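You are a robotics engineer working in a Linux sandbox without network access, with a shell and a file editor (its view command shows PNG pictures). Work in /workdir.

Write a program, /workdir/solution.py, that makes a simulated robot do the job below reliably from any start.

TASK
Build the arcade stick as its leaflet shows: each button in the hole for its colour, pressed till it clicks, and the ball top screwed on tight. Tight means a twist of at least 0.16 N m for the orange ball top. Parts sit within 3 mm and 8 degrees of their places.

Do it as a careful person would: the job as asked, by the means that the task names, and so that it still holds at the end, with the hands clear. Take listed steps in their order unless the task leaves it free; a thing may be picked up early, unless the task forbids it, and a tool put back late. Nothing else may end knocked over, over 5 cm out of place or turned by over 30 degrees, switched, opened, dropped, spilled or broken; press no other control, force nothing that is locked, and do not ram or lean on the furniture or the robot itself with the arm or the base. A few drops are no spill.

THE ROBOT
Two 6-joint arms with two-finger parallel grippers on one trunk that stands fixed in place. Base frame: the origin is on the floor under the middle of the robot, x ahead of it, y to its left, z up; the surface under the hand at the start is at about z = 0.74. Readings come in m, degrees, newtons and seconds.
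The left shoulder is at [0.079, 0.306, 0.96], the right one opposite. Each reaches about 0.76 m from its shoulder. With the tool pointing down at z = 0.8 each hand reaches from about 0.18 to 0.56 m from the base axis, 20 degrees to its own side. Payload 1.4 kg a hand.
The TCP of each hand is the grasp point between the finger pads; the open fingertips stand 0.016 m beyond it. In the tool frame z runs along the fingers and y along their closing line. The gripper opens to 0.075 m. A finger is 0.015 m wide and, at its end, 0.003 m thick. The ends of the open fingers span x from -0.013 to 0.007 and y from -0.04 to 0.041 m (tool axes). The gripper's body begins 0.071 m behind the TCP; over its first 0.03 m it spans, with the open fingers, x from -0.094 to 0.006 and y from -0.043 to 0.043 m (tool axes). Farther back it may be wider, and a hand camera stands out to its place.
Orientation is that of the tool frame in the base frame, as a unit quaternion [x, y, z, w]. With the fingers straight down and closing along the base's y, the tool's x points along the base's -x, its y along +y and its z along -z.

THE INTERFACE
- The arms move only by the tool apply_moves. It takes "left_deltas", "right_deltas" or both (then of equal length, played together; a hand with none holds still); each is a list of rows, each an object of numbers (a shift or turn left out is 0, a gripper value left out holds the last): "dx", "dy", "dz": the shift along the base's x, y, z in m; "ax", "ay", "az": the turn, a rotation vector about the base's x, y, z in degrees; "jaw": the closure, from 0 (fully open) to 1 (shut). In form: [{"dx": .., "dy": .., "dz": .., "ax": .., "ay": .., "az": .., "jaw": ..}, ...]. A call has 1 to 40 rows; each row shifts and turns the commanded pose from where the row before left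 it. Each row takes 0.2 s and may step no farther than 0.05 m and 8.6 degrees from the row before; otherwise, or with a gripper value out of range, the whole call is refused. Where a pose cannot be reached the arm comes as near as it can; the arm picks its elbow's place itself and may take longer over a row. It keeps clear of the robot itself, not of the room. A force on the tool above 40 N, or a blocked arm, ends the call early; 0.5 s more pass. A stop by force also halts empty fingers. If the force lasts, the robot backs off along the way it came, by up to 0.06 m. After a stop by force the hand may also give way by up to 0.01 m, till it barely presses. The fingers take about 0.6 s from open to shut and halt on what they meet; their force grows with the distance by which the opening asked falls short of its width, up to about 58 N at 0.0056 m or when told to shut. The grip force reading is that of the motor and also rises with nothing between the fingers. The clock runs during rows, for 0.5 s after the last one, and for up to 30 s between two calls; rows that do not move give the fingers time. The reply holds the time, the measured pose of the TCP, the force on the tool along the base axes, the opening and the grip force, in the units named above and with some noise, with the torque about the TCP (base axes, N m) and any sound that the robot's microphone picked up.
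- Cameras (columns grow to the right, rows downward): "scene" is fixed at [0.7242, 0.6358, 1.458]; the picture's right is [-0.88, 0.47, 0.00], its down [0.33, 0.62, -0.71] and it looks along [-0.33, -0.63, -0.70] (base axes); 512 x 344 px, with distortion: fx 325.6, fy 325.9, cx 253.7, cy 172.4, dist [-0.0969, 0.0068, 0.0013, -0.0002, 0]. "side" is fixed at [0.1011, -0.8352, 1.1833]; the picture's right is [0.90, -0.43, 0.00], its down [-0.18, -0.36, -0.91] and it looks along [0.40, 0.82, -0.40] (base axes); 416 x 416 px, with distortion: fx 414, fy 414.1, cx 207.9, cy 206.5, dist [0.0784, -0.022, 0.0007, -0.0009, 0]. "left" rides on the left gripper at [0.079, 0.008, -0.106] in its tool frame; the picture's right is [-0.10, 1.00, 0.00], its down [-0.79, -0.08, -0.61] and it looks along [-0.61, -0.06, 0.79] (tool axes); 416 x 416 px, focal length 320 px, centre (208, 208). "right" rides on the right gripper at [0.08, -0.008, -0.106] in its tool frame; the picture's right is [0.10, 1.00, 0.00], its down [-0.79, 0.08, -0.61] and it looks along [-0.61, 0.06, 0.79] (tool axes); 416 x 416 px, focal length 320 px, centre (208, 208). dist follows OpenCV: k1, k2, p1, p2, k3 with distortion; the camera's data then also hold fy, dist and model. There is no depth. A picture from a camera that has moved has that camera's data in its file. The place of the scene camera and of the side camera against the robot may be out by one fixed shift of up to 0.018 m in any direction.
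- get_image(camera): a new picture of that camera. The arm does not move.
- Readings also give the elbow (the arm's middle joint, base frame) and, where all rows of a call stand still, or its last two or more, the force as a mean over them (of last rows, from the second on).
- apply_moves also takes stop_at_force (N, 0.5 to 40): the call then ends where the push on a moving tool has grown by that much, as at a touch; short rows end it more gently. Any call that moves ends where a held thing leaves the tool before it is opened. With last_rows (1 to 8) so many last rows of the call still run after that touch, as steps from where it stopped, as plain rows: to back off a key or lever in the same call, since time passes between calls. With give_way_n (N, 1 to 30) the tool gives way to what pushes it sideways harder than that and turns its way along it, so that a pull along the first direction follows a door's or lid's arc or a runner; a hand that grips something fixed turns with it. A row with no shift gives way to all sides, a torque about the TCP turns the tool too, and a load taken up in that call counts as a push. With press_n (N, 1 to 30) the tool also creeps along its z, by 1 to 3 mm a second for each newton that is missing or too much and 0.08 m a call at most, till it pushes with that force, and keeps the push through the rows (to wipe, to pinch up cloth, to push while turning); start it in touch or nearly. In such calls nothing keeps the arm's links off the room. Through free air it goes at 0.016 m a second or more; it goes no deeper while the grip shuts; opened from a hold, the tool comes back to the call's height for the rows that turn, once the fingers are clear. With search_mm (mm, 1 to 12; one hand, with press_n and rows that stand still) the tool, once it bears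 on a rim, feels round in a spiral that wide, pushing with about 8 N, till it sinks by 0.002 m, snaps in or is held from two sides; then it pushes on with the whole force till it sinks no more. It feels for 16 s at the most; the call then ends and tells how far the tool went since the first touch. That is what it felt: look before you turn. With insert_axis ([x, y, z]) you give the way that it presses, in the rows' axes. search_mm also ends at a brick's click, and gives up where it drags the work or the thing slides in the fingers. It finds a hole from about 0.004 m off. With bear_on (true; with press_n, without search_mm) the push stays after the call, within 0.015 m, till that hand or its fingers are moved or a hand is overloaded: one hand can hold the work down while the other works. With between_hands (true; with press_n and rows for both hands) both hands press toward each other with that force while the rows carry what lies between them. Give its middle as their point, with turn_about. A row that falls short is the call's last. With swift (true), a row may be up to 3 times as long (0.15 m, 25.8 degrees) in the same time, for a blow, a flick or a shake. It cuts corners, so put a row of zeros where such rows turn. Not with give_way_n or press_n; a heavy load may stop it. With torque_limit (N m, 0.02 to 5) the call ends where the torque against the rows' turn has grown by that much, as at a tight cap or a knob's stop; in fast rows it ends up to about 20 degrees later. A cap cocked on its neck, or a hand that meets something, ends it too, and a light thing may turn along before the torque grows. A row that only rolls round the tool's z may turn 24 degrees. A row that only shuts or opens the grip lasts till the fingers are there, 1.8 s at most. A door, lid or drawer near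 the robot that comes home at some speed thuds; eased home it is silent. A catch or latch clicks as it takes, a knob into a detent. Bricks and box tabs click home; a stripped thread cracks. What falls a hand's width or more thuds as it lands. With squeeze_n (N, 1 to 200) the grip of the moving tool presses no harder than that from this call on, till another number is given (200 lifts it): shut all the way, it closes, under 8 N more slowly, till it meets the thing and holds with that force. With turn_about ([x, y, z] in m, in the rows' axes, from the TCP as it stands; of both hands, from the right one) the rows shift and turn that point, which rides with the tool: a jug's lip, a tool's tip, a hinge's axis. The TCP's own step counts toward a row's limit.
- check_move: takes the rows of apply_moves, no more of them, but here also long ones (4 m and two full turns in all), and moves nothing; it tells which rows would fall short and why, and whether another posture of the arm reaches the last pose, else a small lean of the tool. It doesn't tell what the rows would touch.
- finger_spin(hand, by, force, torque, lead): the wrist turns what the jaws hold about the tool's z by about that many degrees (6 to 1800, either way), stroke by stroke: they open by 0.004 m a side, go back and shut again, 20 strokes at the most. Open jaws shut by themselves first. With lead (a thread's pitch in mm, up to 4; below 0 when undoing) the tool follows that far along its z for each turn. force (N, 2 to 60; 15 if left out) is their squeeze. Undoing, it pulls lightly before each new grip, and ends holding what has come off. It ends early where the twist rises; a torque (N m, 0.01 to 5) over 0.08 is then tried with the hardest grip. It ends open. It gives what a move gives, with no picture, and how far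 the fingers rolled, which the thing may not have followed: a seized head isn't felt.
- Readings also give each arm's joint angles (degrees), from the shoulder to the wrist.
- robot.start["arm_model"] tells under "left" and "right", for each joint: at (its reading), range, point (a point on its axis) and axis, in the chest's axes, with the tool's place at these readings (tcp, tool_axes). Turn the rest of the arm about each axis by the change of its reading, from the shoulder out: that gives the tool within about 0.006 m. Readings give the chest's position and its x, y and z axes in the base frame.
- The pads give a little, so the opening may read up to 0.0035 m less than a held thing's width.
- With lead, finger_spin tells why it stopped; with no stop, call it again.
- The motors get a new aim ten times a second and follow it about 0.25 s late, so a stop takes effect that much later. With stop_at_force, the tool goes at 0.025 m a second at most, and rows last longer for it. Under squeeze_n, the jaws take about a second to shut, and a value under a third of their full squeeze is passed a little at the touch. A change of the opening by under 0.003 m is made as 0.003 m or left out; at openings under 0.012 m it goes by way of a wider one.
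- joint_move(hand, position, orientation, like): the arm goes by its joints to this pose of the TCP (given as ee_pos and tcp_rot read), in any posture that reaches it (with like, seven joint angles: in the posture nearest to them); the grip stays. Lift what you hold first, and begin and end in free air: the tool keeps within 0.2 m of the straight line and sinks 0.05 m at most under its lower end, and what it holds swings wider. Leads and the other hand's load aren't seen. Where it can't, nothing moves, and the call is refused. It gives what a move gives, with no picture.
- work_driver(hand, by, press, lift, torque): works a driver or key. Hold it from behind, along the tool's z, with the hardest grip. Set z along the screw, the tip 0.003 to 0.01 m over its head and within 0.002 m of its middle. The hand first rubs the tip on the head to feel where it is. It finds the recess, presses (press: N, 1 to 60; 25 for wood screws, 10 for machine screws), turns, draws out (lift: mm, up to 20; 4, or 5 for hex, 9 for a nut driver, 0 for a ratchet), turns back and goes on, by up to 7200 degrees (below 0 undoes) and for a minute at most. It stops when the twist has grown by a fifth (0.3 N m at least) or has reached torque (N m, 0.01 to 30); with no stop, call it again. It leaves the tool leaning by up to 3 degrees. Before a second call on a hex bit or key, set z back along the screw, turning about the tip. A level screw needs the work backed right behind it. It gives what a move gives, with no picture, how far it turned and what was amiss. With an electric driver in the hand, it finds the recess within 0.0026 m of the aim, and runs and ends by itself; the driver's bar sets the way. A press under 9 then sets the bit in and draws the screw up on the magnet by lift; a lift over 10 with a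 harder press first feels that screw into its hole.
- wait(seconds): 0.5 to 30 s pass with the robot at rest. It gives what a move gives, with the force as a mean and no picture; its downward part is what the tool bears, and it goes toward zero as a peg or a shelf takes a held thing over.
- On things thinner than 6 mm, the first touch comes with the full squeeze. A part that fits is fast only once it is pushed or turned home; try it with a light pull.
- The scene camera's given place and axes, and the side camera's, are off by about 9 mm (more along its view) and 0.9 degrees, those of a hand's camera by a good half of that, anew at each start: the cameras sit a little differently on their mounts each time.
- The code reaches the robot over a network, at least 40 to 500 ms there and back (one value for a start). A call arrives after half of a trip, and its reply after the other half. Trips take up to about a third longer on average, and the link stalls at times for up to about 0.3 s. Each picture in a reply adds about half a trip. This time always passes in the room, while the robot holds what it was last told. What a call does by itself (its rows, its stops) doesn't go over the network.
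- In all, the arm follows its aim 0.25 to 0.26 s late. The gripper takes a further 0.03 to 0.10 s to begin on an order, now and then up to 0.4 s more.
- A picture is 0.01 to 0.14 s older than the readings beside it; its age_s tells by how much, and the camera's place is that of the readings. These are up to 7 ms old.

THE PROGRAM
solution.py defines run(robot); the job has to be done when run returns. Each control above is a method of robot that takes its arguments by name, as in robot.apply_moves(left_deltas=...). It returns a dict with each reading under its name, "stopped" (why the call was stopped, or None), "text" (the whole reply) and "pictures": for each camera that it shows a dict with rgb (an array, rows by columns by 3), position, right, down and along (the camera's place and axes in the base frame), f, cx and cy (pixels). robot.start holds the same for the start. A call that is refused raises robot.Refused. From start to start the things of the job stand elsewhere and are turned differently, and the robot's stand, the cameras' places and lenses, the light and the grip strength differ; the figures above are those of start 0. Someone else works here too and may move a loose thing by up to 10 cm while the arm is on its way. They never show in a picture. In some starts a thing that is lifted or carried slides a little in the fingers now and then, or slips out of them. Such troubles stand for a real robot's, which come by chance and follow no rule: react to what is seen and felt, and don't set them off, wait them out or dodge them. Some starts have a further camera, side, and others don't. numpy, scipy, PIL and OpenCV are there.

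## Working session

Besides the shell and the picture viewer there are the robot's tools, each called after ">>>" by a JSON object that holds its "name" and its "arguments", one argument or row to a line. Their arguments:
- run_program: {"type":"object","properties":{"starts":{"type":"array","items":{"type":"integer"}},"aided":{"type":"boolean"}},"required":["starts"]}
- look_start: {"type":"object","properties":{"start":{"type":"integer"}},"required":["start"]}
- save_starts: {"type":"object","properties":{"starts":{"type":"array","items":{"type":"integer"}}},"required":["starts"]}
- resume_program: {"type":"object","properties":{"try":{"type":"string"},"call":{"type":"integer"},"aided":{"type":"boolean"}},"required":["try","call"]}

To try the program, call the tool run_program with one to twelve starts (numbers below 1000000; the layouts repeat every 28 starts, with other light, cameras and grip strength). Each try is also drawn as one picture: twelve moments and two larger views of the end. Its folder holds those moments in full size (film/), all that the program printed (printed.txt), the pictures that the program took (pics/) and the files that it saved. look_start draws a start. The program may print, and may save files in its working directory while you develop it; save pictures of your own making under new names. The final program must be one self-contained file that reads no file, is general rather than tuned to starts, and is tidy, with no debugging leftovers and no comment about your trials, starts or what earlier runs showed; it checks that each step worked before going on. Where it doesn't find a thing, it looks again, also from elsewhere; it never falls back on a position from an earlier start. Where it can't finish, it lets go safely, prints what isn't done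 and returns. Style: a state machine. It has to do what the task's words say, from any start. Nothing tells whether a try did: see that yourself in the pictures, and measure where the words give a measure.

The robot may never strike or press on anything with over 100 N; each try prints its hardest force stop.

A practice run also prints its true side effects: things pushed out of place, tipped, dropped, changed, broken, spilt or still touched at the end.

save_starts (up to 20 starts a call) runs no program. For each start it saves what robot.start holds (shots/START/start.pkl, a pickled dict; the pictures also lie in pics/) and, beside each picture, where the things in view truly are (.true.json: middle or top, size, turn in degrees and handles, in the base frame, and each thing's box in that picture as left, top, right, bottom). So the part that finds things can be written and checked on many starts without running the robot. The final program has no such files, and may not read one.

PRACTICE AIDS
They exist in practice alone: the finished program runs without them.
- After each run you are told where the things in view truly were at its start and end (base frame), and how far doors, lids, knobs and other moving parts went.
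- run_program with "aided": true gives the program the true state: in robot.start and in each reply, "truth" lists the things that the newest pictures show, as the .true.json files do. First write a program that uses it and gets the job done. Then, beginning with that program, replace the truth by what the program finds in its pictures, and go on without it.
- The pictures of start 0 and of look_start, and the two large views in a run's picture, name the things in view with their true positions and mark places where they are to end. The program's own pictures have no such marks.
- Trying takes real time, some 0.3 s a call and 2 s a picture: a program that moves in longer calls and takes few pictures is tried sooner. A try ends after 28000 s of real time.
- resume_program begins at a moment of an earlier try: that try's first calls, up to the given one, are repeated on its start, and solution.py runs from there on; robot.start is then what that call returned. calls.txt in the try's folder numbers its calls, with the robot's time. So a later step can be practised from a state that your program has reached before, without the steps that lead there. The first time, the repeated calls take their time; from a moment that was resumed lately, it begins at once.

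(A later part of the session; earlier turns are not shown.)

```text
truly, at the end (base frame, m): grey arcade stick case middle [0.465, -0.111, 0.789], turned -87.0 degrees; white dust washer middle [0.474, -0.015, 0.797], turned 100.0 degrees; wooden palm rest middle [0.391, -0.114, 0.804], turned 93.0 degrees; red arcade button middle [0.461, -0.188, 0.791], turned -76.0 degrees; yellow arcade button middle [0.501, -0.145, 0.791], turned 83.0 degrees; green arcade button middle [0.503, -0.186, 0.791], turned -49.0 degrees; blue arcade button middle [0.459, -0.147, 0.791], turned -51.0 degrees; green arcade button middle [0.445, -0.107, 0.791], turned -31.0 degrees; blue arcade button middle [0.497, -0.227, 0.791], turned -85.0 degrees; red arcade button middle [0.487, -0.104, 0.791], turned 55.0 degrees; yellow arcade button middle [0.455, -0.229, 0.791], turned 39.0 degrees; small white arcade button middle [0.535, 0.018, 0.791], turned -28.0 degrees; small purple arcade button middle [0.539, -0.046, 0.791], turned -156.0 degrees; orange ball top middle [0.475, -0.015, 0.845], turned -135.0 degrees; black pickup middle [0.432, -0.538, 0.757], turned -91.0 degrees; silver pickup middle [0.43, -0.615, 0.757], turned -90.0 degrees
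DROP green button 203 [ 0.42 -0.36  0.86]
Setback: the right arm dropped.
Setback: the fingers have missed the green button.
Setback: the right arm stopped in row 4 (right hand): the arm was blocked (hand on something outside); the commanded pose is now the measured one.
DROP blue button 322 [ 0.42 -0.19  0.87]
Setback: the right arm dropped.
DROP dust washer 570 [0.53 0.09 0.85]
Setback: the left arm dropped.
DROP palm rest 762 [0.43 0.3  0.9 ]
Setback: the left arm dropped.
The arcade stick is built.
calls 814 clock 1945 real 789 setbacks {4: 3, 5: 1, 11: 1, 13: 1} off: []; worst of the rest 1.2 [[-134.0], [-135.0], [-135.0]]

start 60: the program ran to its end; ended at 1044 s after 457 calls; force stops 0; side effects: none; picture: runs/036_start60/film.png
truly, at the start (base frame, m): grey arcade stick case middle [0.368, -0.118, 0.789], turned 33.0 degrees; black shaft cover middle [0.446, 0.185, 0.755], turned -31.0 degrees; white dust washer middle [0.583, 0.175, 0.755], turned -90.0 degrees; wooden palm rest middle [0.316, 0.346, 0.748], turned 3.0 degrees; red arcade button middle [0.624, -0.3, 0.756], turned 53.0 degrees; yellow arcade button middle [0.649, 0.146, 0.756], turned 172.0 degrees; green arcade button middle [0.521, -0.363, 0.756], turned -68.0 degrees; blue arcade button middle [0.303, -0.376, 0.756], turned 128.0 degrees; green arcade button middle [0.505, 0.318, 0.756], turned -54.0 degrees; blue arcade button middle [0.427, -0.353, 0.756], turned 79.0 degrees; red arcade button middle [0.633, -0.152, 0.756], turned 35.0 degrees; yellow arcade button middle [0.433, 0.121, 0.756], turned -143.0 degrees; small white arcade button middle [0.369, -0.319, 0.756], turned -41.0 degrees; small purple arcade button middle [0.371, 0.085, 0.756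], turned 139.0 degrees; orange ball top middle [0.185, 0.117, 0.756], turned 81.0 degrees; black pickup middle [0.43, -0.54, 0.757], turned -90.0 degrees
truly, at the end (base frame, m): grey arcade stick case middle [0.368, -0.118, 0.789], turned 33.0 degrees; black shaft cover middle [0.446, 0.185, 0.755], turned -31.0 degrees; white dust washer middle [0.583, 0.175, 0.755], turned -90.0 degrees; wooden palm rest middle [0.316, 0.346, 0.748], turned 3.0 degrees; red arcade button middle [0.624, -0.3, 0.756], turned 53.0 degrees; yellow arcade button middle [0.649, 0.146, 0.756], turned 172.0 degrees; green arcade button middle [0.521, -0.363, 0.756], turned -68.0 degrees; blue arcade button middle [0.303, -0.376, 0.756], turned 128.0 degrees; green arcade button middle [0.505, 0.318, 0.756], turned -54.0 degrees; blue arcade button middle [0.427, -0.353, 0.756], turned 79.0 degrees; red arcade button middle [0.353, -0.101, 0.808], turned -42.0 degrees; yellow arcade button middle [0.433, 0.121, 0.756], turned -143.0 degrees; small white arcade button middle [0.221, -0.121, 0.791], turned 15.0 degrees; small purple arcade button middle [0.276, -0.086, 0.791], turned 131.0 degrees; orange ball top middle [0.185, 0.117, 0.756], turned 81.0 degrees; black pickup middle [0.43, -0.54, 0.757], turned -90.0 degrees
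Setback: the red button is not where it was seen.
DROP red button 173 [ 0.49 -0.06  0.88]
Setback: the right arm dropped.
Setback: the red button is not where it was seen.
Setback: the red button is not where it was seen.
Setback: the red button is not where it was seen.
Setback: the fingers have missed the red button.
Setback: the red button has not clicked.
Setback: the red button has not clicked.
Setback: the red button has not clicked.
Setback: the red button has not clicked.
Not done: red button, yellow button, green button, blue button, green button, blue button, red button, yellow button, shaft cover, dust washer, ball top, palm rest.
calls 455 clock 1044 real 459 setbacks {2: 10} off: ['red button 17/88', 'yellow button 201/0', 'green button 335/0', 'blue button 324/0', 'green button 271/0', 'blue button 252/0', 'red button 87/88', 'yellow button 196/0', 'shaft cover 384/0', 'dust washer 451/0', 'ball top 303/0', 'palm rest 537/0']; worst of the rest 0.7 []

start 62: the program ran to its end; ended at 2083 s after 893 calls; force stops 0; side effects: none; picture: runs/036_start62/film.png
truly, at the start (base frame, m): grey arcade stick case middle [0.454, -0.122, 0.789], turned -91.0 degrees; black shaft cover middle [0.644, 0.017, 0.755], turned 180.0 degrees; white dust washer middle [0.586, 0.187, 0.755], turned -93.0 degrees; wooden palm rest middle [0.304, 0.296, 0.748], turned 19.0 degrees; red arcade button middle [0.249, -0.067, 0.756], turned 76.0 degrees; yellow arcade button middle [0.54, 0.353, 0.756], turned -49.0 degrees; green arcade button middle [0.532, -0.393, 0.756], turned -41.0 degrees; blue arcade button middle [0.416, -0.358, 0.756], turned 90.0 degrees; green arcade button middle [0.341, 0.135, 0.756], turned -162.0 degrees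; blue arcade button middle [0.243, -0.403, 0.756], turned 153.0 degrees; red arcade button middle [0.265, -0.312, 0.756], turned 96.0 degrees; yellow arcade button middle [0.354, 0.074, 0.756], turned -28.0 degrees; small white arcade button middle [0.606, -0.259, 0.756], turned 171.0 degrees; small purple arcade button middle [0.44, 0.125, 0.756], turned -180.0 degrees; orange ball top middle [0.643, 0.242, 0.756], turned 123.0 degrees; black pickup middle [0.43, -0.54, 0.757], turned -90.0 degrees
truly, at the end (base frame, m): grey arcade stick case middle [0.454, -0.122, 0.789], turned -91.0 degrees; black shaft cover middle [0.471, -0.027, 0.811], turned 156.0 degrees; white dust washer middle [0.471, -0.027, 0.797], turned -113.0 degrees; wooden palm rest middle [0.38, -0.119, 0.804], turned -91.0 degrees; red arcade button middle [0.476, -0.117, 0.791], turned 168.0 degrees; yellow arcade button middle [0.436, -0.239, 0.791], turned -139.0 degrees; green arcade button middle [0.487, -0.199, 0.791], turned -48.0 degrees; blue arcade button middle [0.478, -0.24, 0.791], turned 131.0 degrees; green arcade button middle [0.434, -0.116, 0.791], turned 65.0 degrees; blue arcade button middle [0.445, -0.157, 0.791], turned -172.0 degrees; red arcade button middle [0.445, -0.198, 0.791], turned 37.0 degrees; yellow arcade button middle [0.487, -0.158, 0.791], turned -171.0 degrees; small white arcade button middle [0.533, 0.002, 0.791], turned -164.0 degrees; small purple arcade button middle [0.532, -0.063, 0.791], turned 158.0 degrees; orange ball top middle [0.471, -0.027, 0.845], turned -105.0 degrees; black pickup middle [0.43, -0.54, 0.757], turned -90.0 degrees
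DROP red button 156 [ 0.4  -0.07  0.87]
Setback: the right arm dropped.
DROP yellow button 219 [0.33 0.05 0.85]
Setback: the right arm dropped.
DROP dust washer 502 [ 0.46 -0.01  0.88]
Setback: the left arm dropped.
DROP ball top 572 [ 0.47 -0.02  0.88]
Setback: the left arm dropped.
DROP palm rest 796 [0.3  0.27 0.85]
Setback: the left arm dropped.
Setback: the fingers have missed the palm rest.
The arcade stick is built.
calls 891 clock 2083 real 815 setbacks {2: 1, 3: 1, 11: 1, 12: 1, 13: 2} off: []; worst of the rest 1.8 [[-106.0], [-105.0], [-105.0]]

start 64: the program ran to its end; ended at 2960 s after 1186 calls; force stops 0; side effects: none; picture: runs/036_start64/film.png
truly, at the start (base frame, m): grey arcade stick case middle [0.465, -0.08, 0.789], turned -90.0 degrees; black shaft cover middle [0.65, 0.166, 0.755], turned -39.0 degrees; white dust washer middle [0.583, 0.175, 0.755], turned -90.0 degrees; wooden palm rest middle [0.551, 0.367, 0.748], turned 103.0 degrees; red arcade button middle [0.356, -0.381, 0.756], turned 122.0 degrees; yellow arcade button middle [0.248, -0.046, 0.756], turned -74.0 degrees; green arcade button middle [0.431, -0.368, 0.756], turned 29.0 degrees; blue arcade button middle [0.566, -0.296, 0.756], turned 177.0 degrees; green arcade button middle [0.433, 0.115, 0.756], turned -35.0 degrees; blue arcade button middle [0.298, -0.29, 0.756], turned 154.0 degrees; red arcade button middle [0.362, -0.285, 0.756], turned 75.0 degrees; yellow arcade button middle [0.22, 0.034, 0.756], turned -51.0 degrees; small white arcade button middle [0.629, -0.234, 0.756], turned -142.0 degrees; small purple arcade button middle [0.407, 0.261, 0.756], turned 116.0 degrees; orange ball top middle [0.634, -0.154, 0.756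], turned -95.0 degrees; black pickup middle [0.43, -0.54, 0.757], turned -90.0 degrees
truly, at the end (base frame, m): grey arcade stick case middle [0.465, -0.08, 0.789], turned -90.0 degrees; black shaft cover middle [0.48, 0.015, 0.811], turned -59.0 degrees; white dust washer middle [0.481, 0.014, 0.797], turned -125.0 degrees; wooden palm rest middle [0.513, 0.159, 0.779], turned 63.0 degrees; red arcade button middle [0.457, -0.157, 0.791], turned -179.0 degrees; yellow arcade button middle [0.499, -0.116, 0.791], turned -37.0 degrees; green arcade button middle [0.499, -0.157, 0.791], turned 92.0 degrees; blue arcade button middle [0.491, -0.198, 0.791], turned -150.0 degrees; green arcade button middle [0.445, -0.075, 0.791], turned 35.0 degrees; blue arcade button middle [0.457, -0.116, 0.791], turned 121.0 degrees; red arcade button middle [0.487, -0.075, 0.791], turned 45.0 degrees; yellow arcade button middle [0.449, -0.198, 0.791], turned -75.0 degrees; small white arcade button middle [0.542, 0.045, 0.791], turned -115.0 degrees; small purple arcade button middle [0.542, -0.02, 0.791], turned 89.0 degrees; orange ball top middle [0.48, 0.015, 0.845], turned -72.0 degrees; black pickup middle [0.43, -0.54, 0.757], turned -90.0 degrees
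DROP yellow button 181 [ 0.41 -0.04  0.87]
Setback: the right arm dropped.
Setback: the blue button is not where it was seen.
DROP green button 302 [0.42 0.04 0.87]
Setback: the right arm dropped.
DROP palm rest 600 [0.48 0.08 0.92]
Setback: the left arm dropped.
Setback: the palm rest is not where it was seen.
Setback: the palm rest is not where it was seen.
Setback: the palm rest is not to be seen.
Setback: the palm rest is not where it was seen.
Setback: the palm rest is not where it was seen.
Setback: the palm rest is not where it was seen.
Setback: the palm rest is not where it was seen.
Setback: the palm rest is not where it was seen.
Setback: the palm rest is not where it was seen.
Not done: palm rest.
calls 1184 clock 2959 real 926 setbacks {3: 1, 5: 1, 6: 1, 13: 10} off: ['palm rest 270/16']; worst of the rest 1.4 [[-71.0], [-71.0], [-72.0]]

start 66: the program ran to its end; ended at 2580 s after 1007 calls; force stops 0; side effects: none; picture: runs/036_start66/film.png
truly, at the start (base frame, m): grey arcade stick case middle [0.37, -0.136, 0.789], turned 3.0 degrees; black shaft cover middle [0.562, 0.023, 0.755], turned -62.0 degrees; white dust washer middle [0.537, 0.179, 0.755], turned -93.0 degrees; wooden palm rest middle [0.59, 0.338, 0.748], turned 177.0 degrees; red arcade button middle [0.57, -0.329, 0.756], turned -150.0 degrees; yellow arcade button middle [0.568, -0.041, 0.756], turned 61.0 degrees; green arcade button middle [0.494, -0.29, 0.756], turned 86.0 degrees; blue arcade button middle [0.399, -0.358, 0.756], turned 62.0 degrees; green arcade button middle [0.381, 0.21, 0.756], turned 18.0 degrees; blue arcade button middle [0.367, -0.44, 0.756], turned -42.0 degrees; red arcade button middle [0.619, -0.161, 0.756], turned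 104.0 degrees; yellow arcade button middle [0.636, -0.051, 0.756], turned 51.0 degrees; small white arcade button middle [0.344, -0.306, 0.756], turned 105.0 degrees; small purple arcade button middle [0.498, 0.036, 0.756], turned 150.0 degrees; orange ball top middle [0.409, 0.014, 0.756], turned -179.0 degrees; lever parts board middle [0.509, 0.181, 0.747], turned -93.0 degrees
truly, at the end (base frame, m): grey arcade stick case middle [0.37, -0.136, 0.789], turned 3.0 degrees; black shaft cover middle [0.274, -0.127, 0.811], turned -96.0 degrees; white dust washer middle [0.274, -0.127, 0.797], turned 4.0 degrees; wooden palm rest middle [0.374, -0.209, 0.804], turned -177.0 degrees; red arcade button middle [0.448, -0.139, 0.791], turned -94.0 degrees; yellow arcade button middle [0.404, -0.1, 0.791], turned 66.0 degrees; green arcade button middle [0.445, -0.097, 0.791], turned 108.0 degrees; blue arcade button middle [0.486, -0.103, 0.791], turned 38.0 degrees; green arcade button middle [0.366, -0.156, 0.791], turned -22.0 degrees; blue arcade button middle [0.407, -0.142, 0.791], turned 35.0 degrees; red arcade button middle [0.364, -0.114, 0.791], turned 123.0 degrees; yellow arcade button middle [0.489, -0.145, 0.791], turned 30.0 degrees; small white arcade button middle [0.241, -0.066, 0.791], turned -178.0 degrees; small purple arcade button middle [0.306, -0.063, 0.791], turned 24.0 degrees; orange ball top middle [0.274, -0.127, 0.845], turned -46.0 degrees; black pickup middle [0.48, -0.54, 0.757], turned -90.0 degrees
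DROP white button 109 [ 0.28 -0.11  0.9 ]
Setback: the right arm dropped.
DROP green button 235 [ 0.48 -0.21  0.86]
Setback: the right arm dropped.
DROP dust washer 459 [0.45 0.07 0.84]
Setback: the left arm dropped.
Setback: the dust washer is not where it was seen.
Setback: the fingers have missed the dust washer.
Setback: the fingers have missed the dust washer.
DROP ball top 649 [ 0.4  -0.    0.83]
Setback: the right arm dropped.
DROP palm rest 859 [ 0.37 -0.02  0.9 ]
Setback: the right arm dropped.
Setback: the palm rest does not go in.
Setback: the palm rest does not go in.
Setback: the right arm stopped in row 6 (right hand): the held thing left the tool; the commanded pose is now the measured one.
The arcade stick is built.
calls 1005 clock 2579 real 943 setbacks {0: 1, 4: 1, 11: 4, 12: 1, 13: 4} off: []; worst of the rest 1.3 [[-47.0], [-46.0], [-46.0]]

start 67: the program ran to its end; ended at 1699 s after 705 calls; force stops 0; side effects: none; picture: runs/036_start67/film.png
truly, at the start (base frame, m): grey arcade stick case middle [0.482, -0.118, 0.789], turned -175.0 degrees; black shaft cover middle [0.397, 0.103, 0.755], turned -126.0 degrees; white dust washer middle [0.599, 0.181, 0.755], turned -81.0 degrees; wooden palm rest middle [0.355, 0.339, 0.748], turned -176.0 degrees; red arcade button middle [0.479, -0.337, 0.756], turned 56.0 degrees; yellow arcade button middle [0.446, 0.054, 0.756], turned -165.0 degrees; green arcade button middle [0.504, -0.269, 0.756], turned 43.0 degrees; blue arcade button middle [0.313, -0.309, 0.756], turned -179.0 degrees; green arcade button middle [0.552, 0.043, 0.756], turned 83.0 degrees; blue arcade button middle [0.383, -0.303, 0.756], turned -16.0 degrees; red arcade button middle [0.619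, -0.308, 0.756], turned -18.0 degrees; yellow arcade button middle [0.393, 0.174, 0.756], turned -47.0 degrees; small white arcade button middle [0.284, -0.391, 0.756], turned -167.0 degrees; small purple arcade button middle [0.297, 0.074, 0.756], turned -111.0 degrees; orange ball top middle [0.359, 0.056, 0.756], turned 106.0 degrees; black pickup middle [0.43, -0.54, 0.757], turned -90.0 degrees
truly, at the end (base frame, m): grey arcade stick case middle [0.482, -0.118, 0.789], turned -175.0 degrees; black shaft cover middle [0.578, -0.125, 0.811], turned -159.0 degrees; white dust washer middle [0.578, -0.126, 0.797], turned -62.0 degrees; wooden palm rest middle [0.475, -0.044, 0.804], turned -175.0 degrees; red arcade button middle [0.489, -0.14, 0.791], turned 151.0 degrees; yellow arcade button middle [0.449, -0.155, 0.791], turned 173.0 degrees; green arcade button middle [0.408, -0.159, 0.791], turned 117.0 degrees; blue arcade button middle [0.446, -0.113, 0.791], turned -127.0 degrees; green arcade button middle [0.486, -0.098, 0.791], turned 63.0 degrees; blue arcade button middle [0.367, -0.154, 0.791], turned 13.0 degrees; red arcade button middle [0.405, -0.117, 0.791], turned 29.0 degrees; yellow arcade button middle [0.363, -0.112, 0.791], turned -81.0 degrees; small white arcade button middle [0.613, -0.185, 0.791], turned -84.0 degrees; small purple arcade button middle [0.548, -0.19, 0.791], turned -154.0 degrees; orange ball top middle [0.578, -0.125, 0.845], turned 75.0 degrees; black pickup middle [0.43, -0.54, 0.757], turned -90.0 degrees
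Setback: the white button is not where it was seen.
DROP purple button 153 [ 0.48 -0.07  0.86]
Setback: the right arm dropped.
DROP green button 255 [ 0.5  -0.26  0.86]
Setback: the right arm dropped.
DROP ball top 490 [0.41 0.02 0.82]
Setback: the right arm dropped.
DROP palm rest 647 [0.42 0.27 0.83]
Setback: the left arm dropped.
The arcade stick is built.
calls 703 clock 1699 real 643 setbacks {0: 1, 1: 1, 4: 1, 12: 1, 13: 1} off: []; worst of the rest 1.4 [[78.0], [76.0], [75.0]]

start 68: the program ran to its end; ended at 2582 s after 1147 calls; force stops 0; side effects: none; picture: runs/036_start68/film.png
truly, at the start (base frame, m): grey arcade stick case middle [0.38, 0.005, 0.789], turned -89.0 degrees; black shaft cover middle [0.511, 0.148, 0.755], turned 116.0 degrees; white dust washer middle [0.544, 0.244, 0.755], turned -96.0 degrees; wooden palm rest middle [0.459, 0.374, 0.748], turned 0.0 degrees; red arcade button middle [0.638, 0.029, 0.756], turned 99.0 degrees; yellow arcade button middle [0.303, 0.218, 0.756], turned -150.0 degrees; green arcade button middle [0.516, -0.292, 0.756], turned 139.0 degrees; blue arcade button middle [0.352, -0.215, 0.756], turned -92.0 degrees; green arcade button middle [0.302, 0.284, 0.756], turned 102.0 degrees; blue arcade button middle [0.428, -0.241, 0.756], turned -106.0 degrees; red arcade button middle [0.534, -0.057, 0.756], turned 48.0 degrees; yellow arcade button middle [0.566, 0.098, 0.756], turned -30.0 degrees; small white arcade button middle [0.647, -0.087, 0.756], turned 28.0 degrees; small purple arcade button middle [0.497, 0.469, 0.756], turned 129.0 degrees; orange ball top middle [0.64, 0.088, 0.756], turned 19.0 degrees; black pickup middle [0.43, -0.44, 0.757], turned -90.0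 degrees
truly, at the end (base frame, m): grey arcade stick case middle [0.38, 0.005, 0.789], turned -89.0 degrees; black shaft cover middle [0.511, 0.148, 0.755], turned 116.0 degrees; white dust washer middle [0.544, 0.244, 0.755], turned -96.0 degrees; wooden palm rest middle [0.459, 0.374, 0.748], turned 0.0 degrees; red arcade button middle [0.638, 0.029, 0.756], turned 99.0 degrees; yellow arcade button middle [0.303, 0.218, 0.756], turned -150.0 degrees; green arcade button middle [0.415, -0.072, 0.791], turned -141.0 degrees; blue arcade button middle [0.407, -0.113, 0.791], turned -70.0 degrees; green arcade button middle [0.36, 0.01, 0.791], turned 62.0 degrees; blue arcade button middle [0.159, -0.263, 0.756], turned -63.0 degrees; red arcade button middle [0.402, 0.01, 0.791], turned 60.0 degrees; yellow arcade button middle [0.414, -0.031, 0.791], turned -52.0 degrees; small white arcade button middle [0.455, 0.131, 0.791], turned 53.0 degrees; small purple arcade button middle [0.456, 0.066, 0.791], turned 75.0 degrees; orange ball top middle [0.64, 0.088, 0.756], turned 19.0 degrees; silver pickup middle [0.43, -0.515, 0.757], turned -90.0 degrees
DROP green button 225 [ 0.5  -0.22  0.86]
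Setback: the right arm dropped.
Setback: the green button is not where it was seen.
DROP blue button 379 [ 0.4  -0.15  0.88]
Setback: the right arm dropped.
Setback: the right arm stopped in row 5 (right hand): the held thing left the tool; the commanded pose is now the measured one.
Setback: the fingers have missed the blue button.
Setback: the blue button is not to be seen.
Setback: the blue button is not to be seen.
Setback: the blue button is not to be seen.
Setback: the blue button is not to be seen.
Setback: the blue button is not to be seen.
Setback: the blue button is not to be seen.
Setback: the blue button is not to be seen.
Not done: blue button, red button, yellow button, shaft cover, dust washer, ball top, palm rest.
calls 1145 clock 2582 real 918 setbacks {4: 2, 7: 10} off: ['blue button 89/0', 'red button 87/0', 'yellow button 95/0', 'shaft cover 139/0', 'dust washer 212/0', 'ball top 262/0', 'palm rest 405/0']; worst of the rest 1.3 []

start 71: the program ran to its end; ended at 2183 s after 840 calls; force stops 0; side effects: none; picture: runs/036_start71/film.png
truly, at the start (base frame, m): grey arcade stick case middle [0.383, 0.25, 0.789], turned 41.0 degrees; black shaft cover middle [0.476, 0.467, 0.755], turned -16.0 degrees; white dust washer middle [0.422, 0.577, 0.755], turned -32.0 degrees; wooden palm rest middle [0.158, 0.725, 0.748], turned -142.0 degrees; red arcade button middle [0.509, 0.05, 0.756], turned -105.0 degrees; yellow arcade button middle [0.227, 0.488, 0.756], turned -9.0 degrees; green arcade button middle [0.611, 0.051, 0.756], turned -148.0 degrees; blue arcade button middle [0.6, 0.169, 0.756], turned -110.0 degrees; green arcade button middle [0.282, 0.371, 0.756], turned -44.0 degrees; blue arcade button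 middle [0.574, 0.001, 0.756], turned -9.0 degrees; red arcade button middle [0.541, 0.461, 0.756], turned -130.0 degrees; yellow arcade button middle [0.139, 0.509, 0.756], turned 63.0 degrees; small white arcade button middle [0.687, 0.295, 0.756], turned -118.0 degrees; small purple arcade button middle [0.29, 0.608, 0.756], turned 74.0 degrees; orange ball top middle [0.603, 0.343, 0.756], turned 67.0 degrees; lever parts board middle [0.407, 0.553, 0.747], turned -32.0 degrees
truly, at the end (base frame, m): grey arcade stick case middle [0.384, 0.25, 0.789], turned 41.0 degrees; black shaft cover middle [0.303, 0.198, 0.811], turned -59.0 degrees; white dust washer middle [0.304, 0.198, 0.797], turned -135.0 degrees; wooden palm rest middle [0.432, 0.194, 0.804], turned -139.0 degrees; red arcade button middle [0.366, 0.263, 0.791], turned 173.0 degrees; yellow arcade button middle [0.389, 0.299, 0.791], turned -76.0 degrees; green arcade button middle [0.394, 0.232, 0.791], turned -99.0 degrees; blue arcade button middle [0.456, 0.347, 0.791], turned -90.0 degrees; green arcade button middle [0.42, 0.326, 0.791], turned -86.0 degrees; blue arcade button middle [0.416, 0.268, 0.791], turned 16.0 degrees; red arcade button middle [0.447, 0.295, 0.791], turned 118.0 degrees; yellow arcade button middle [0.483, 0.316, 0.791], turned 20.0 degrees; small white arcade button middle [0.239, 0.225, 0.791], turned 177.0 degrees; small purple arcade button middle [0.288, 0.268, 0.791], turned 13.0 degrees; orange ball top middle [0.303, 0.199, 0.845], turned 44.0 degrees; lever parts board middle [0.412, 0.538, 0.747], turned -32.0 degrees
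DROP green button 198 [0.41 0.33 0.86]
Setback: the left arm dropped.
DROP green button 274 [0.55 0.12 0.85]
Setback: the left arm dropped.
DROP shaft cover 403 [0.43 0.29 0.89]
Setback: the left arm dropped.
DROP dust washer 463 [0.44 0.42 0.86]
Setback: the left arm dropped.
Setback: the fingers have missed the dust washer.
Setback: the fingers have missed the dust washer.
Setback: the left arm stopped in row 4 (left hand): the held thing left the tool; the commanded pose is now the measured one.
DROP ball top 645 [0.56 0.34 0.85]
Setback: the left arm dropped.
DROP palm rest 783 [0.22 0.7  0.85]
Setback: the left arm dropped.
The arcade stick is built.
calls 838 clock 2182 real 796 setbacks {4: 1, 6: 1, 10: 1, 11: 4, 12: 1, 13: 1} off: []; worst of the rest 1.8 [[44.0], [43.0], [44.0]]

start 73: the program ran to its end; ended at 1571 s after 631 calls; force stops 0; side effects: none; picture: runs/036_start73/film.png
truly, at the start (base frame, m): grey arcade stick case middle [0.44, -0.019, 0.789], turned -90.0 degrees; black shaft cover middle [0.452, 0.19, 0.755], turned -113.0 degrees; white dust washer middle [0.573, 0.21, 0.755], turned -90.0 degrees; wooden palm rest middle [0.589, 0.412, 0.748], turned 111.0 degrees; red arcade button middle [0.652, -0.11, 0.756], turned -116.0 degrees; yellow arcade button middle [0.242, 0.228, 0.756], turned 116.0 degrees; green arcade button middle [0.327, -0.285, 0.756], turned 23.0 degrees; blue arcade button middle [0.496, -0.252, 0.756], turned -27.0 degrees; green arcade button middle [0.251, 0.051, 0.756], turned -87.0 degrees; blue arcade button middle [0.585, -0.309, 0.756], turned 149.0 degrees; red arcade button middle [0.299, -0.202, 0.756], turned -21.0 degrees; yellow arcade button middle [0.398,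 0.281, 0.756], turned -81.0 degrees; small white arcade button middle [0.385, -0.351, 0.756], turned -77.0 degrees; small purple arcade button middle [0.597, 0.065, 0.756], turned -141.0 degrees; orange ball top middle [0.66, -0.004, 0.756], turned 125.0 degrees; black pickup middle [0.43, -0.49, 0.757], turned -90.0 degrees
truly, at the end (base frame, m): grey arcade stick case middle [0.44, -0.019, 0.789], turned -90.0 degrees; black shaft cover middle [0.452, 0.19, 0.755], turned -113.0 degrees; white dust washer middle [0.573, 0.21, 0.755], turned -90.0 degrees; wooden palm rest middle [0.589, 0.412, 0.748], turned 111.0 degrees; red arcade button middle [0.366, -0.391, 0.756], turned 98.0 degrees; yellow arcade button middle [0.242, 0.228, 0.756], turned 116.0 degrees; green arcade button middle [0.474, -0.096, 0.791], turned 83.0 degrees; blue arcade button middle [0.466, -0.137, 0.791], turned 0.0 degrees; green arcade button middle [0.42, -0.014, 0.791], turned -144.0 degrees; blue arcade button middle [0.483, -0.268, 0.756], turned 111.0 degrees; red arcade button middle [0.462, -0.014, 0.791], turned -97.0 degrees; yellow arcade button middle [0.474, -0.055, 0.791], turned -116.0 degrees; small white arcade button middle [0.517, 0.106, 0.791], turned -34.0 degrees; small purple arcade button middle [0.517, 0.041, 0.791], turned -147.0 degrees; orange ball top middle [0.66, -0.004, 0.756], turned 125.0 degrees; silver pickup middle [0.43, -0.565, 0.757], turned -90.0 degrees
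Setback: the white button is not where it was seen.
DROP red button 175 [ 0.61 -0.09  0.86]
Setback: the right arm dropped.
Setback: the red button is not where it was seen.
Setback: the red button is out of reach.
DROP blue button 397 [ 0.55 -0.2   0.85]
Setback: the right arm dropped.
Setback: the blue button is out of reach.
Setback: the blue button is out of reach.
Setback: the blue button is out of reach.
Setback: the blue button is out of reach.
Setback: the blue button is out of reach.
Setback: the blue button is out of reach.
Setback: the blue button is out of reach.
Setback: the blue button is out of reach.
Setback: the blue button is out of reach.
Not done: blue button, red button, yellow button, shaft cover, dust washer, ball top, palm rest.
calls 629 clock 1571 real 681 setbacks {0: 1, 2: 3, 7: 10} off: ['blue button 89/0', 'red button 87/0', 'yellow button 96/0', 'shaft cover 127/0', 'dust washer 183/0', 'ball top 237/0', 'palm rest 489/0']; worst of the rest 0.5 []
```

```bash
cd /workdir; ls; wc -l src/m*.py; cat gb.sh; cat g4.py; cat g2.py
```

```text
W.pkl
col.pkl
dev.py
e10.py
e11.py
e12.py
e6.py
e7.py
e8.py
e9.py
ed.py
g1.py
g2.py
g3.py
g4.py
gb.sh
lab.py
lb.sh
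lg.py
old
p1.py
p2.py
p3.py
p4.py
p5.py
pics
rows.pkl
runs
shots
solution.py
src
start0
sv.py
t1.py
t10.py
t11.py
t12.py
t13.py
t14.py
t15.py
t16.py
t17.py
t18.py
t19.py
t20.py
t21.py
t22.py
t23.py
t24.py
t25.py
t26.py
t27.py
t28.py
t29.py
t30.py
t31.py
t32.py
t33.py
t34.py
t35.py
t36.py
t37.py
t38.py
t39.py
t40.py
t41.py
t42.py
t43.py
t44.py
t45.py
t46.py
t47.py
t48.py
t49.py
t5.py
t50.py
t51.py
t52.py
t6.py
t7.py
t8.py
t9.py
tools.py
tr.py
tt.py
v
wrap.py
   188 src/m0_head.py
   295 src/m1_arm.py
   332 src/m2_see.py
   254 src/m2b_parts.py
    70 src/m2c_search.py
   294 src/m3_plan.py
    94 src/m4_bench.py
   385 src/m4b_find.py
   329 src/m5_hand.py
   357 src/m6_builder.py
  2598 total
cd /workdir; cat src/m*.py wrap.py $1 > solution.py && python3 -c "import solution"
def main(R):
    rng = np.random.default_rng(int(abs(R.start['left_ee_pos'][0] * 1e4) + abs(R.start['right_ee_pos'][1] * 1e7)))
    plan = set(rng.choice(10, NB, replace=False).tolist()) | {k for k in range(10, 14) if rng.random() < PK[k - 10]}
    b = Builder(R); call = b.link.call
    def chaos(name, **k):
        key = next((x for x in k if x.endswith('_deltas')), None)
        if key and STATE == 'bring' and b.hand.part and b.progress in plan and len(k[key]) > 5:
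            plan.discard(b.progress); rows = k[key]; n = int(rng.integers(1, min(len(rows) - 2, 18)))
            rows = [dict(r) for r in rows[:n + 3]]; rows[n]['jaw'] = 1 - (b.hand.part.shape.width + 0.008) / 0.075
            call(name, **{key: rows}); r = dict(call(name, **{key: [{'jaw': 1.0}]}))
            _print('DROP', b.step.name, R.n(), np.round(r[key[:-7] + '_ee_pos'], 2)); r['stopped'] = 'dropped'
            return r
        return call(name, **k)
    b.link.call = chaos
    b.run(); return b
NB, PK = 2, (0.7, 0.7, 0.6, 0.8)
def main(R):
    b = Builder(R); b.run(); return b
```

```bash
cd /workdir; cat src/m6_builder.py
```

```text
# ---------------------------------------------------------------------------------------------
# The state machine

ROUGH_SPREAD = np.array([20 * MM, 20 * MM, 0, 0, 0, 4 * DEG])    # of a first guess at the case's pose
ROUGH_DOUBT = columns(*ROUGH_SPREAD)
RING_MIDDLES = np.array([(*middle, 0) for middle, _ in RINGS])
MOST_SETBACKS = 9          # in one step
AWKWARD = 11               # the cost of a hold from which on it pays to slide the case
MOST_SLIDES = 3            # in one step
MOST_SHIFT, MOST_SWING = 41 * MM, 18 * DEG      # of the case, from where it stood


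def levelled(case):
    return shift(*case[:2, 3], TABLE + CASE_HEIGHT) @ turn('z', bearing(case[:3, 0]))


class Builder:
    """Each state is a method that returns the next state."""

    def __init__(self, robot):
        self.link, self.bench = Link(robot), Bench()
        self.hands = [Hand(Arm(self.link, side), self.bench) for side in SIDES]
        self.hand = self.hands[0]          # the one at work
        self.views, self.surveys = [], 0
        self.home = None                   # where the case stood before it was slid
        self.part = self.transfer = self.focus = None
        self.touched = False               # whether the step's part has been brought to its seat
        self.setbacks, self.insertions, self.slides = Counter(), Counter(), Counter()

    def run(self):
        state = self.look_around
        while state:
            state = self.attempt(state)

    def attempt(self, state):
        try:
            return state()
        except (Setback, self.link.robot.Refused, np.linalg.LinAlgError) as setback:
            print(f'Setback: {setback}.')
            self.setbacks[self.progress] += 1
            return self.recover if self.setbacks[self.progress] <= MOST_SETBACKS else self.finish

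    @property
    def progress(self):
        return len(self.bench.fitted)

    @property
    def step(self):
        return self.bench.steps[0]

    @property
    def arms(self):
        """The arms, the one at work first."""
        return [hand.arm for hand in sorted(self.hands, key=lambda hand: hand is not self.hand)]

    def use(self, arm):
        """Puts an arm to work, with the other out of its way."""
        for hand in self.hands:
            if hand.arm is not arm:
                hand.park()
        self.hand = next(hand for hand in self.hands if hand.arm is arm)
        return self.hand

    def hand_for(self, place):
        """The hand that is to look at a place."""
        return self.use(min(self.arms, key=lambda arm: length((place - arm.chain.base)[:2])
                            + 0.06 * (arm is not self.hand.arm)))

    # -- getting to know the scene

    def look_around(self):
        swing = (0, 12, -10)[self.surveys % 3]
        self.views = [view for arm in self.arms for view in self.use(arm).survey(swing)]
        self.surveys += 1
        return self.find_case

    def sees_case(self, pose):
        """Looks closely for the case near a pose, and notes it if the printed rings bear it out."""
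        self.bench.case, steps = pose, []
        for view in self.hand_for(pose[:3, 3]).views_of(pose[:3, 3], 0.27, 4):
            fit = fit_case(view, Guess(pose, ROUGH_DOUBT))
            if fit and fit.matched > 180 - 4 * self.progress and fit.share > 0.7 - 0.012 * self.progress:
                if self.bench.terrain and length(carry(fit.pose, RING_MIDDLES) - carry(pose, RING_MIDDLES)).max() < 2 * MM:
                    return True
                steps.append(step_between(pose, levelled(fit.pose)))
                self.views.append(view)
                if not view.arm.calibrated:
                    break
        if steps:
            self.bench.case = levelled(displaced(pose, np.median(steps, 0)))
        return bool(steps)

    def find_case(self):
        self.hand.park()
        fixed = [View(self.link.call('get_image', camera=name)['pictures'][name])
                 for name in ('scene', 'side') if name in self.link.robot.start['pictures']]
        known = [] if self.bench.case is None else [self.bench.case]
        if any(map(self.sees_case, known)) or any(map(self.sees_case, case_candidates(fixed + self.views)[:5])):
            return self.calibrate
        self.bench.case = None
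        raise Setback('the case is not to be seen')

    def calibrate(self):
        """Has each arm look at the case from many postures, and fits its errors to what it sees."""
        for arm in self.arms:
            rough, earlier = self.bench.case, [view for view in self.views if view.arm is arm]
            close = list(self.use(arm).views_of(rough[:3, 3], 0.2, 3 if arm.calibrated else 7))
            self.views += close
            if arm.calibrated:
                continue
            spread = ROUGH_SPREAD * (1e-3 if any(other.calibrated for other in self.arms) else 1)
            arm.sightings, arm.finger_fit = [], fit_fingers(arm, close + earlier[::4])
            for view in close + earlier:
                view.relocate()
                doubt = ROUGH_DOUBT / (1 + len(arm.sightings)) ** 2
                sighting = sight_case(view, Guess(self.bench.case, doubt))
                if sighting:
                    arm.sightings.append(sighting)
                    self.bench.case = arm.calibrate(rough, spread)
            if not arm.calibrated:
                raise Setback(f'the {arm.side} arm cannot be calibrated')
        for view in self.views:
            view.relocate()
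        return self.take_stock

    def take_stock(self):
        bench = self.bench
        bench.loose, bench.terrain = [], None
        find_parts(self.views, bench, bench.missing(), habit=0.1)
        bench.terrain = Terrain(self.views, bench)
        if bench.rack is None:
            bench.rack = next((part.guess.pose for part in bench.loose if part.shape is WASHER), None)
        return self.choose

    # -- fetching a part

    def choose(self):
        if not self.bench.steps:
            return self.finish
        seat = self.step.seat(self.bench.case)[:3, 3]
        parts = [part for part in self.bench.loose if part.name == self.step.name]
        if not parts:
            self.focus = seat
            raise Setback(f'the {self.step.name} is not to be seen')
        self.part = min(parts, key=lambda part: length(part.place - seat))
        self.focus = self.part.place
        return self.plan if self.part.studied else self.study

    def study(self):
        """Looks at the part from several sides, to see just how it lies."""
        part, shape = self.part, self.part.shape
        views = list(self.hand_for(part.place).views_of(part.place, 0.14 + shape.hull()[:, 0].max(),
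                                                        4 if shape is BALL else 2))
        fit = examine(views, self.bench, shape, part.place[:2], bearing(part.guess.pose[:3, 0]), 0.04, part)
        if fit is None or fit.score < 0.35:
            self.bench.loose.remove(part)
            raise Setback(f'the {part.name} is not where it was seen')
        foot = -part.guess.pose[:3, 2]
        part.guess, part.studied = fit, True
        if shape is WASHER and on_rails(fit.pose):
            self.bench.rack = fit.pose = along_rails(views, fit.pose)
        if shape is REST and shows_underside(views, fit.pose):
            fit.pose = fit.pose @ shift(z=shape.height) @ turn('x', np.pi)
        if shape is BALL:
            axis = -find_hole(views, self.bench, part.place, foot)
            turned = turn('z', bearing(axis)) @ turn('y', np.arctan2(length(axis[:2]), axis[2]))
            fit.pose = shape.resting(shift(*part.place) @ turned @ shift(*-shape.middle),
                                     ground(self.bench, part.place[:2]))
        return self.plan

    def plan(self):
        bench, step, part = self.bench, self.step, self.part
        if self.slides[self.progress] < MOST_SLIDES and self.awkward_steps():
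            self.slides[self.progress] += 1
            return self.make_room
        tilt = tilt_of(part.guess.pose)
        self.transfer = plan_transfer(
            self.arms, step, part.guess.pose, step.seat(bench.case, step.release),
            lambda: spots_for(bench, part, lying=tilt > 100 * DEG), bench.solids(part),
            direct=part.shape is not BALL or tilt < DEG)
        if self.transfer.cost == np.inf:
            bench.loose.remove(part)
            raise Setback(f'the {part.name} is out of reach')
        return self.pick

    def awkwardness(self, step, bench):
        """The cost of the harder end of a step: of taking its part, or of holding it at its seat."""
        part = self.part if step is self.step else next(
            (part for part in bench.loose if part.name == step.name), None)
        poses = [step.seat(bench.case, step.release)] + ([part.guess.pose] if part else [])
        return max(min(holding_costs(arm, step.shape, pose, bench.solids(part))[0].min()
                       for arm in self.arms) for pose in poses)

    def awkward_steps(self):
        """The steps for which the case had better stand elsewhere. As the case is slid by its
        bare shaft, the steps after the cover are thought of in time."""
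        steps = {BIG_BUTTON: [self.step], SMALL_BUTTON: [self.step],
                 COVER: self.bench.steps}.get(self.step.shape, [])
        return [step for step in steps if self.awkwardness(step, self.bench) > AWKWARD]

    def make_room(self):
        """Slides the case a little, if that brings a part or its seat within reach."""
        bench, steps = self.bench, self.awkward_steps()
        self.home = bench.case if self.home is None else self.home

        def cost(way):
            moved = bench.with_case(dragged(bench.case, way))
            step = step_between(self.home, moved.case)
            gap = min(moved.case_solid().distance(carry(part.guess.pose, part.shape.hull())).min()
                      for part in bench.loose)
            if way.any() and (length(step[:3]) > MOST_SHIFT or length(step[3:]) > MOST_SWING or gap < 6 * MM):
                return np.inf
            return (sum(min(self.awkwardness(step, moved), 30) for step in steps)
                    + length(way) / (20 * MM) + 6 * max(1 - gap / (20 * MM), 0) * way.any())

        way = min([np.zeros(3), *np.vstack([circle(far * MM, 0, 18) for far in (8, 18, 28, 38)])], key=cost)
        handle = carry(bench.case, np.r_[STICK, 24 * MM][None])[0]
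        touch = plan_touch(self.arms, handle, 6 * MM, SHAFT_OPENING, bench.solids())
        if not way.any() or touch is None:
            self.slides[self.progress] = MOST_SLIDES
            return self.plan
        self.use(touch[0]).drag(touch[1], way)
        bench.case = dragged(bench.case, way)
        return self.plan if self.sees_case(bench.case) else self.look_around

    def pick(self):
        self.use(self.transfer.arm).take(self.part, self.transfer.take)
        return self.bring if self.transfer.spot is None else self.hand_over

    def hand_over(self):
        """Sets the part down where it can be taken in a better way."""
        tool = plan_delivery(self.hand.arm, self.hand.part, self.transfer.spot, self.bench.solids())
        if tool is None:
            return self.put_aside
        self.hand.set_down(tool)
        return self.choose

    def put_aside(self):
        hand, bench = self.hand, self.bench
        for lying in (False, True):
            tool = plan_delivery(hand.arm, hand.part, spots_for(bench, hand.part, lying), bench.solids())
            if tool is not None:
                hand.set_down(tool)
                return self.reassess
        raise Setback(f'there is no place for the {hand.part.name}')

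    # -- fitting it

    def bring(self):
        hand, step = self.hand, self.step
        seat = step.seat(self.bench.case, step.release)
        tool = plan_delivery(hand.arm, hand.part, seat, self.bench.solids(), step.care)
        if self.insertions[hand.part] >= 2 and step.shape is BALL:
            hand.try_other_foot()
        if tool is None or self.insertions[hand.part] >= 2:
            return self.put_aside
        self.insertions[hand.part] += 1
        self.focus, self.touched = seat[:3, 3], True
        hand.insert(step, tool)
        return self.inspect

    def seated(self, leeway):
        """Whether the part is seen in its seat. If it is seen askew there, it is noted as loose."""
        step, fits = self.step, []
        seat = step.seat(self.bench.case)
        for view in itertools.chain([self.hand.look()], self.views_of_seat(seat)):
            home, askew = fit_at_seat(view, self.bench, step, leeway)
            if home:
                return True
            fits += filter(None, [askew])
        if len(fits) > 1 and step.shape is not BALL:
            self.bench.loose.append(Part(step.name, step.shape, max(fits, key=lambda fit: fit.score), True))
        return False

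    def views_of_seat(self, seat):
        yield from self.hand_for(seat[:3, 3]).views_of(seat[:3, 3], 0.17, 3)

    def inspect(self):
        if not self.seated(self.step.leeway):
            raise Setback(f'the {self.step.name} is not in its seat')
        return self.secure

    def secure(self):
        return {BIG_BUTTON: self.press, SMALL_BUTTON: self.press, BALL: self.screw}.get(self.step.shape, self.tick_off)

    def press(self):
        step = self.step
        cap = step.seat(self.bench.case)[:3, 3] + (step.shape.height + MM) * UP
        touch = plan_touch(self.arms, cap, FINGERTIP, 0, self.bench.solids())
        if touch is None or not self.use(touch[0]).press(touch[1]):
            raise Setback(f'the {step.name} has not clicked')
        return self.tick_off

    def screw(self):
        step = self.step
        centre = step.seat(self.bench.case, (step.home + step.release) / 2)[:3, 3] + BALL.middle
        plan = plan_stroke(self.arms, centre, BALL_OPENING, self.bench.solids())
        if plan is None:
            raise Setback('no arm can turn the ball top')
        self.use(plan[0]).screw(plan[1])
        if not self.seated(0):
            raise Setback('the ball top is not down on the shaft')
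        return self.tick_off

    def tick_off(self):
        print(f'Fitted: {self.step.name}.')
        self.bench.fitted.append(self.step)
        self.touched = False
        for hand in self.hands:
            hand.target, hand.arm.shunned = None, []
        return self.choose

    # -- when something has gone wrong

    def recover(self):
        """Gets the hand clear, and sees to it that the next try is made in another posture."""
        hand = self.hand
        if hand.part and hand.has_lost():
            self.focus = hand.arm.pose[:3, 3]
        elif hand.target is not None:
            hand.arm.shunned.append(hand.target)
        hand.target = None
        hand.get_clear()
        return self.bring if hand.part else self.reassess

    def reassess(self):
        if self.bench.terrain is None or self.bench.case is None or not self.sees_case(self.bench.case):
            return self.look_around
        return self.search

    def search(self):
        """Looks for a part that is missing: in its seat, round the place of the trouble, all over."""
        bench, step = self.bench, self.step
        if self.touched and step.name in bench.missing() and self.seated(step.leeway):
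            return self.secure
        if step.name in bench.missing():
            focus = np.r_[self.focus[:2], ground(bench, self.focus[:2])]
            find_parts(list(self.hand_for(focus).views_of(focus, 0.28, 4)), bench, bench.missing(), habit=0.04)
        return self.look_around if step.name in bench.missing() else self.choose

    def finish(self):
        """Sets down what is held, gets the hands out of the way and tells what is not done."""
        for action in (self.put_aside, self.put_aside, self.hand.lay_down):
            self.attempt(self.hand.get_clear)
            if self.hand.part is None:
                break
            self.attempt(action)
        for hand in self.hands:
            self.attempt(hand.park)
        left = ', '.join(step.name for step in self.bench.steps)
        print(f'Not done: {left}.' if left else 'The arcade stick is built.')


def run(robot):
    Builder(robot).run()
```

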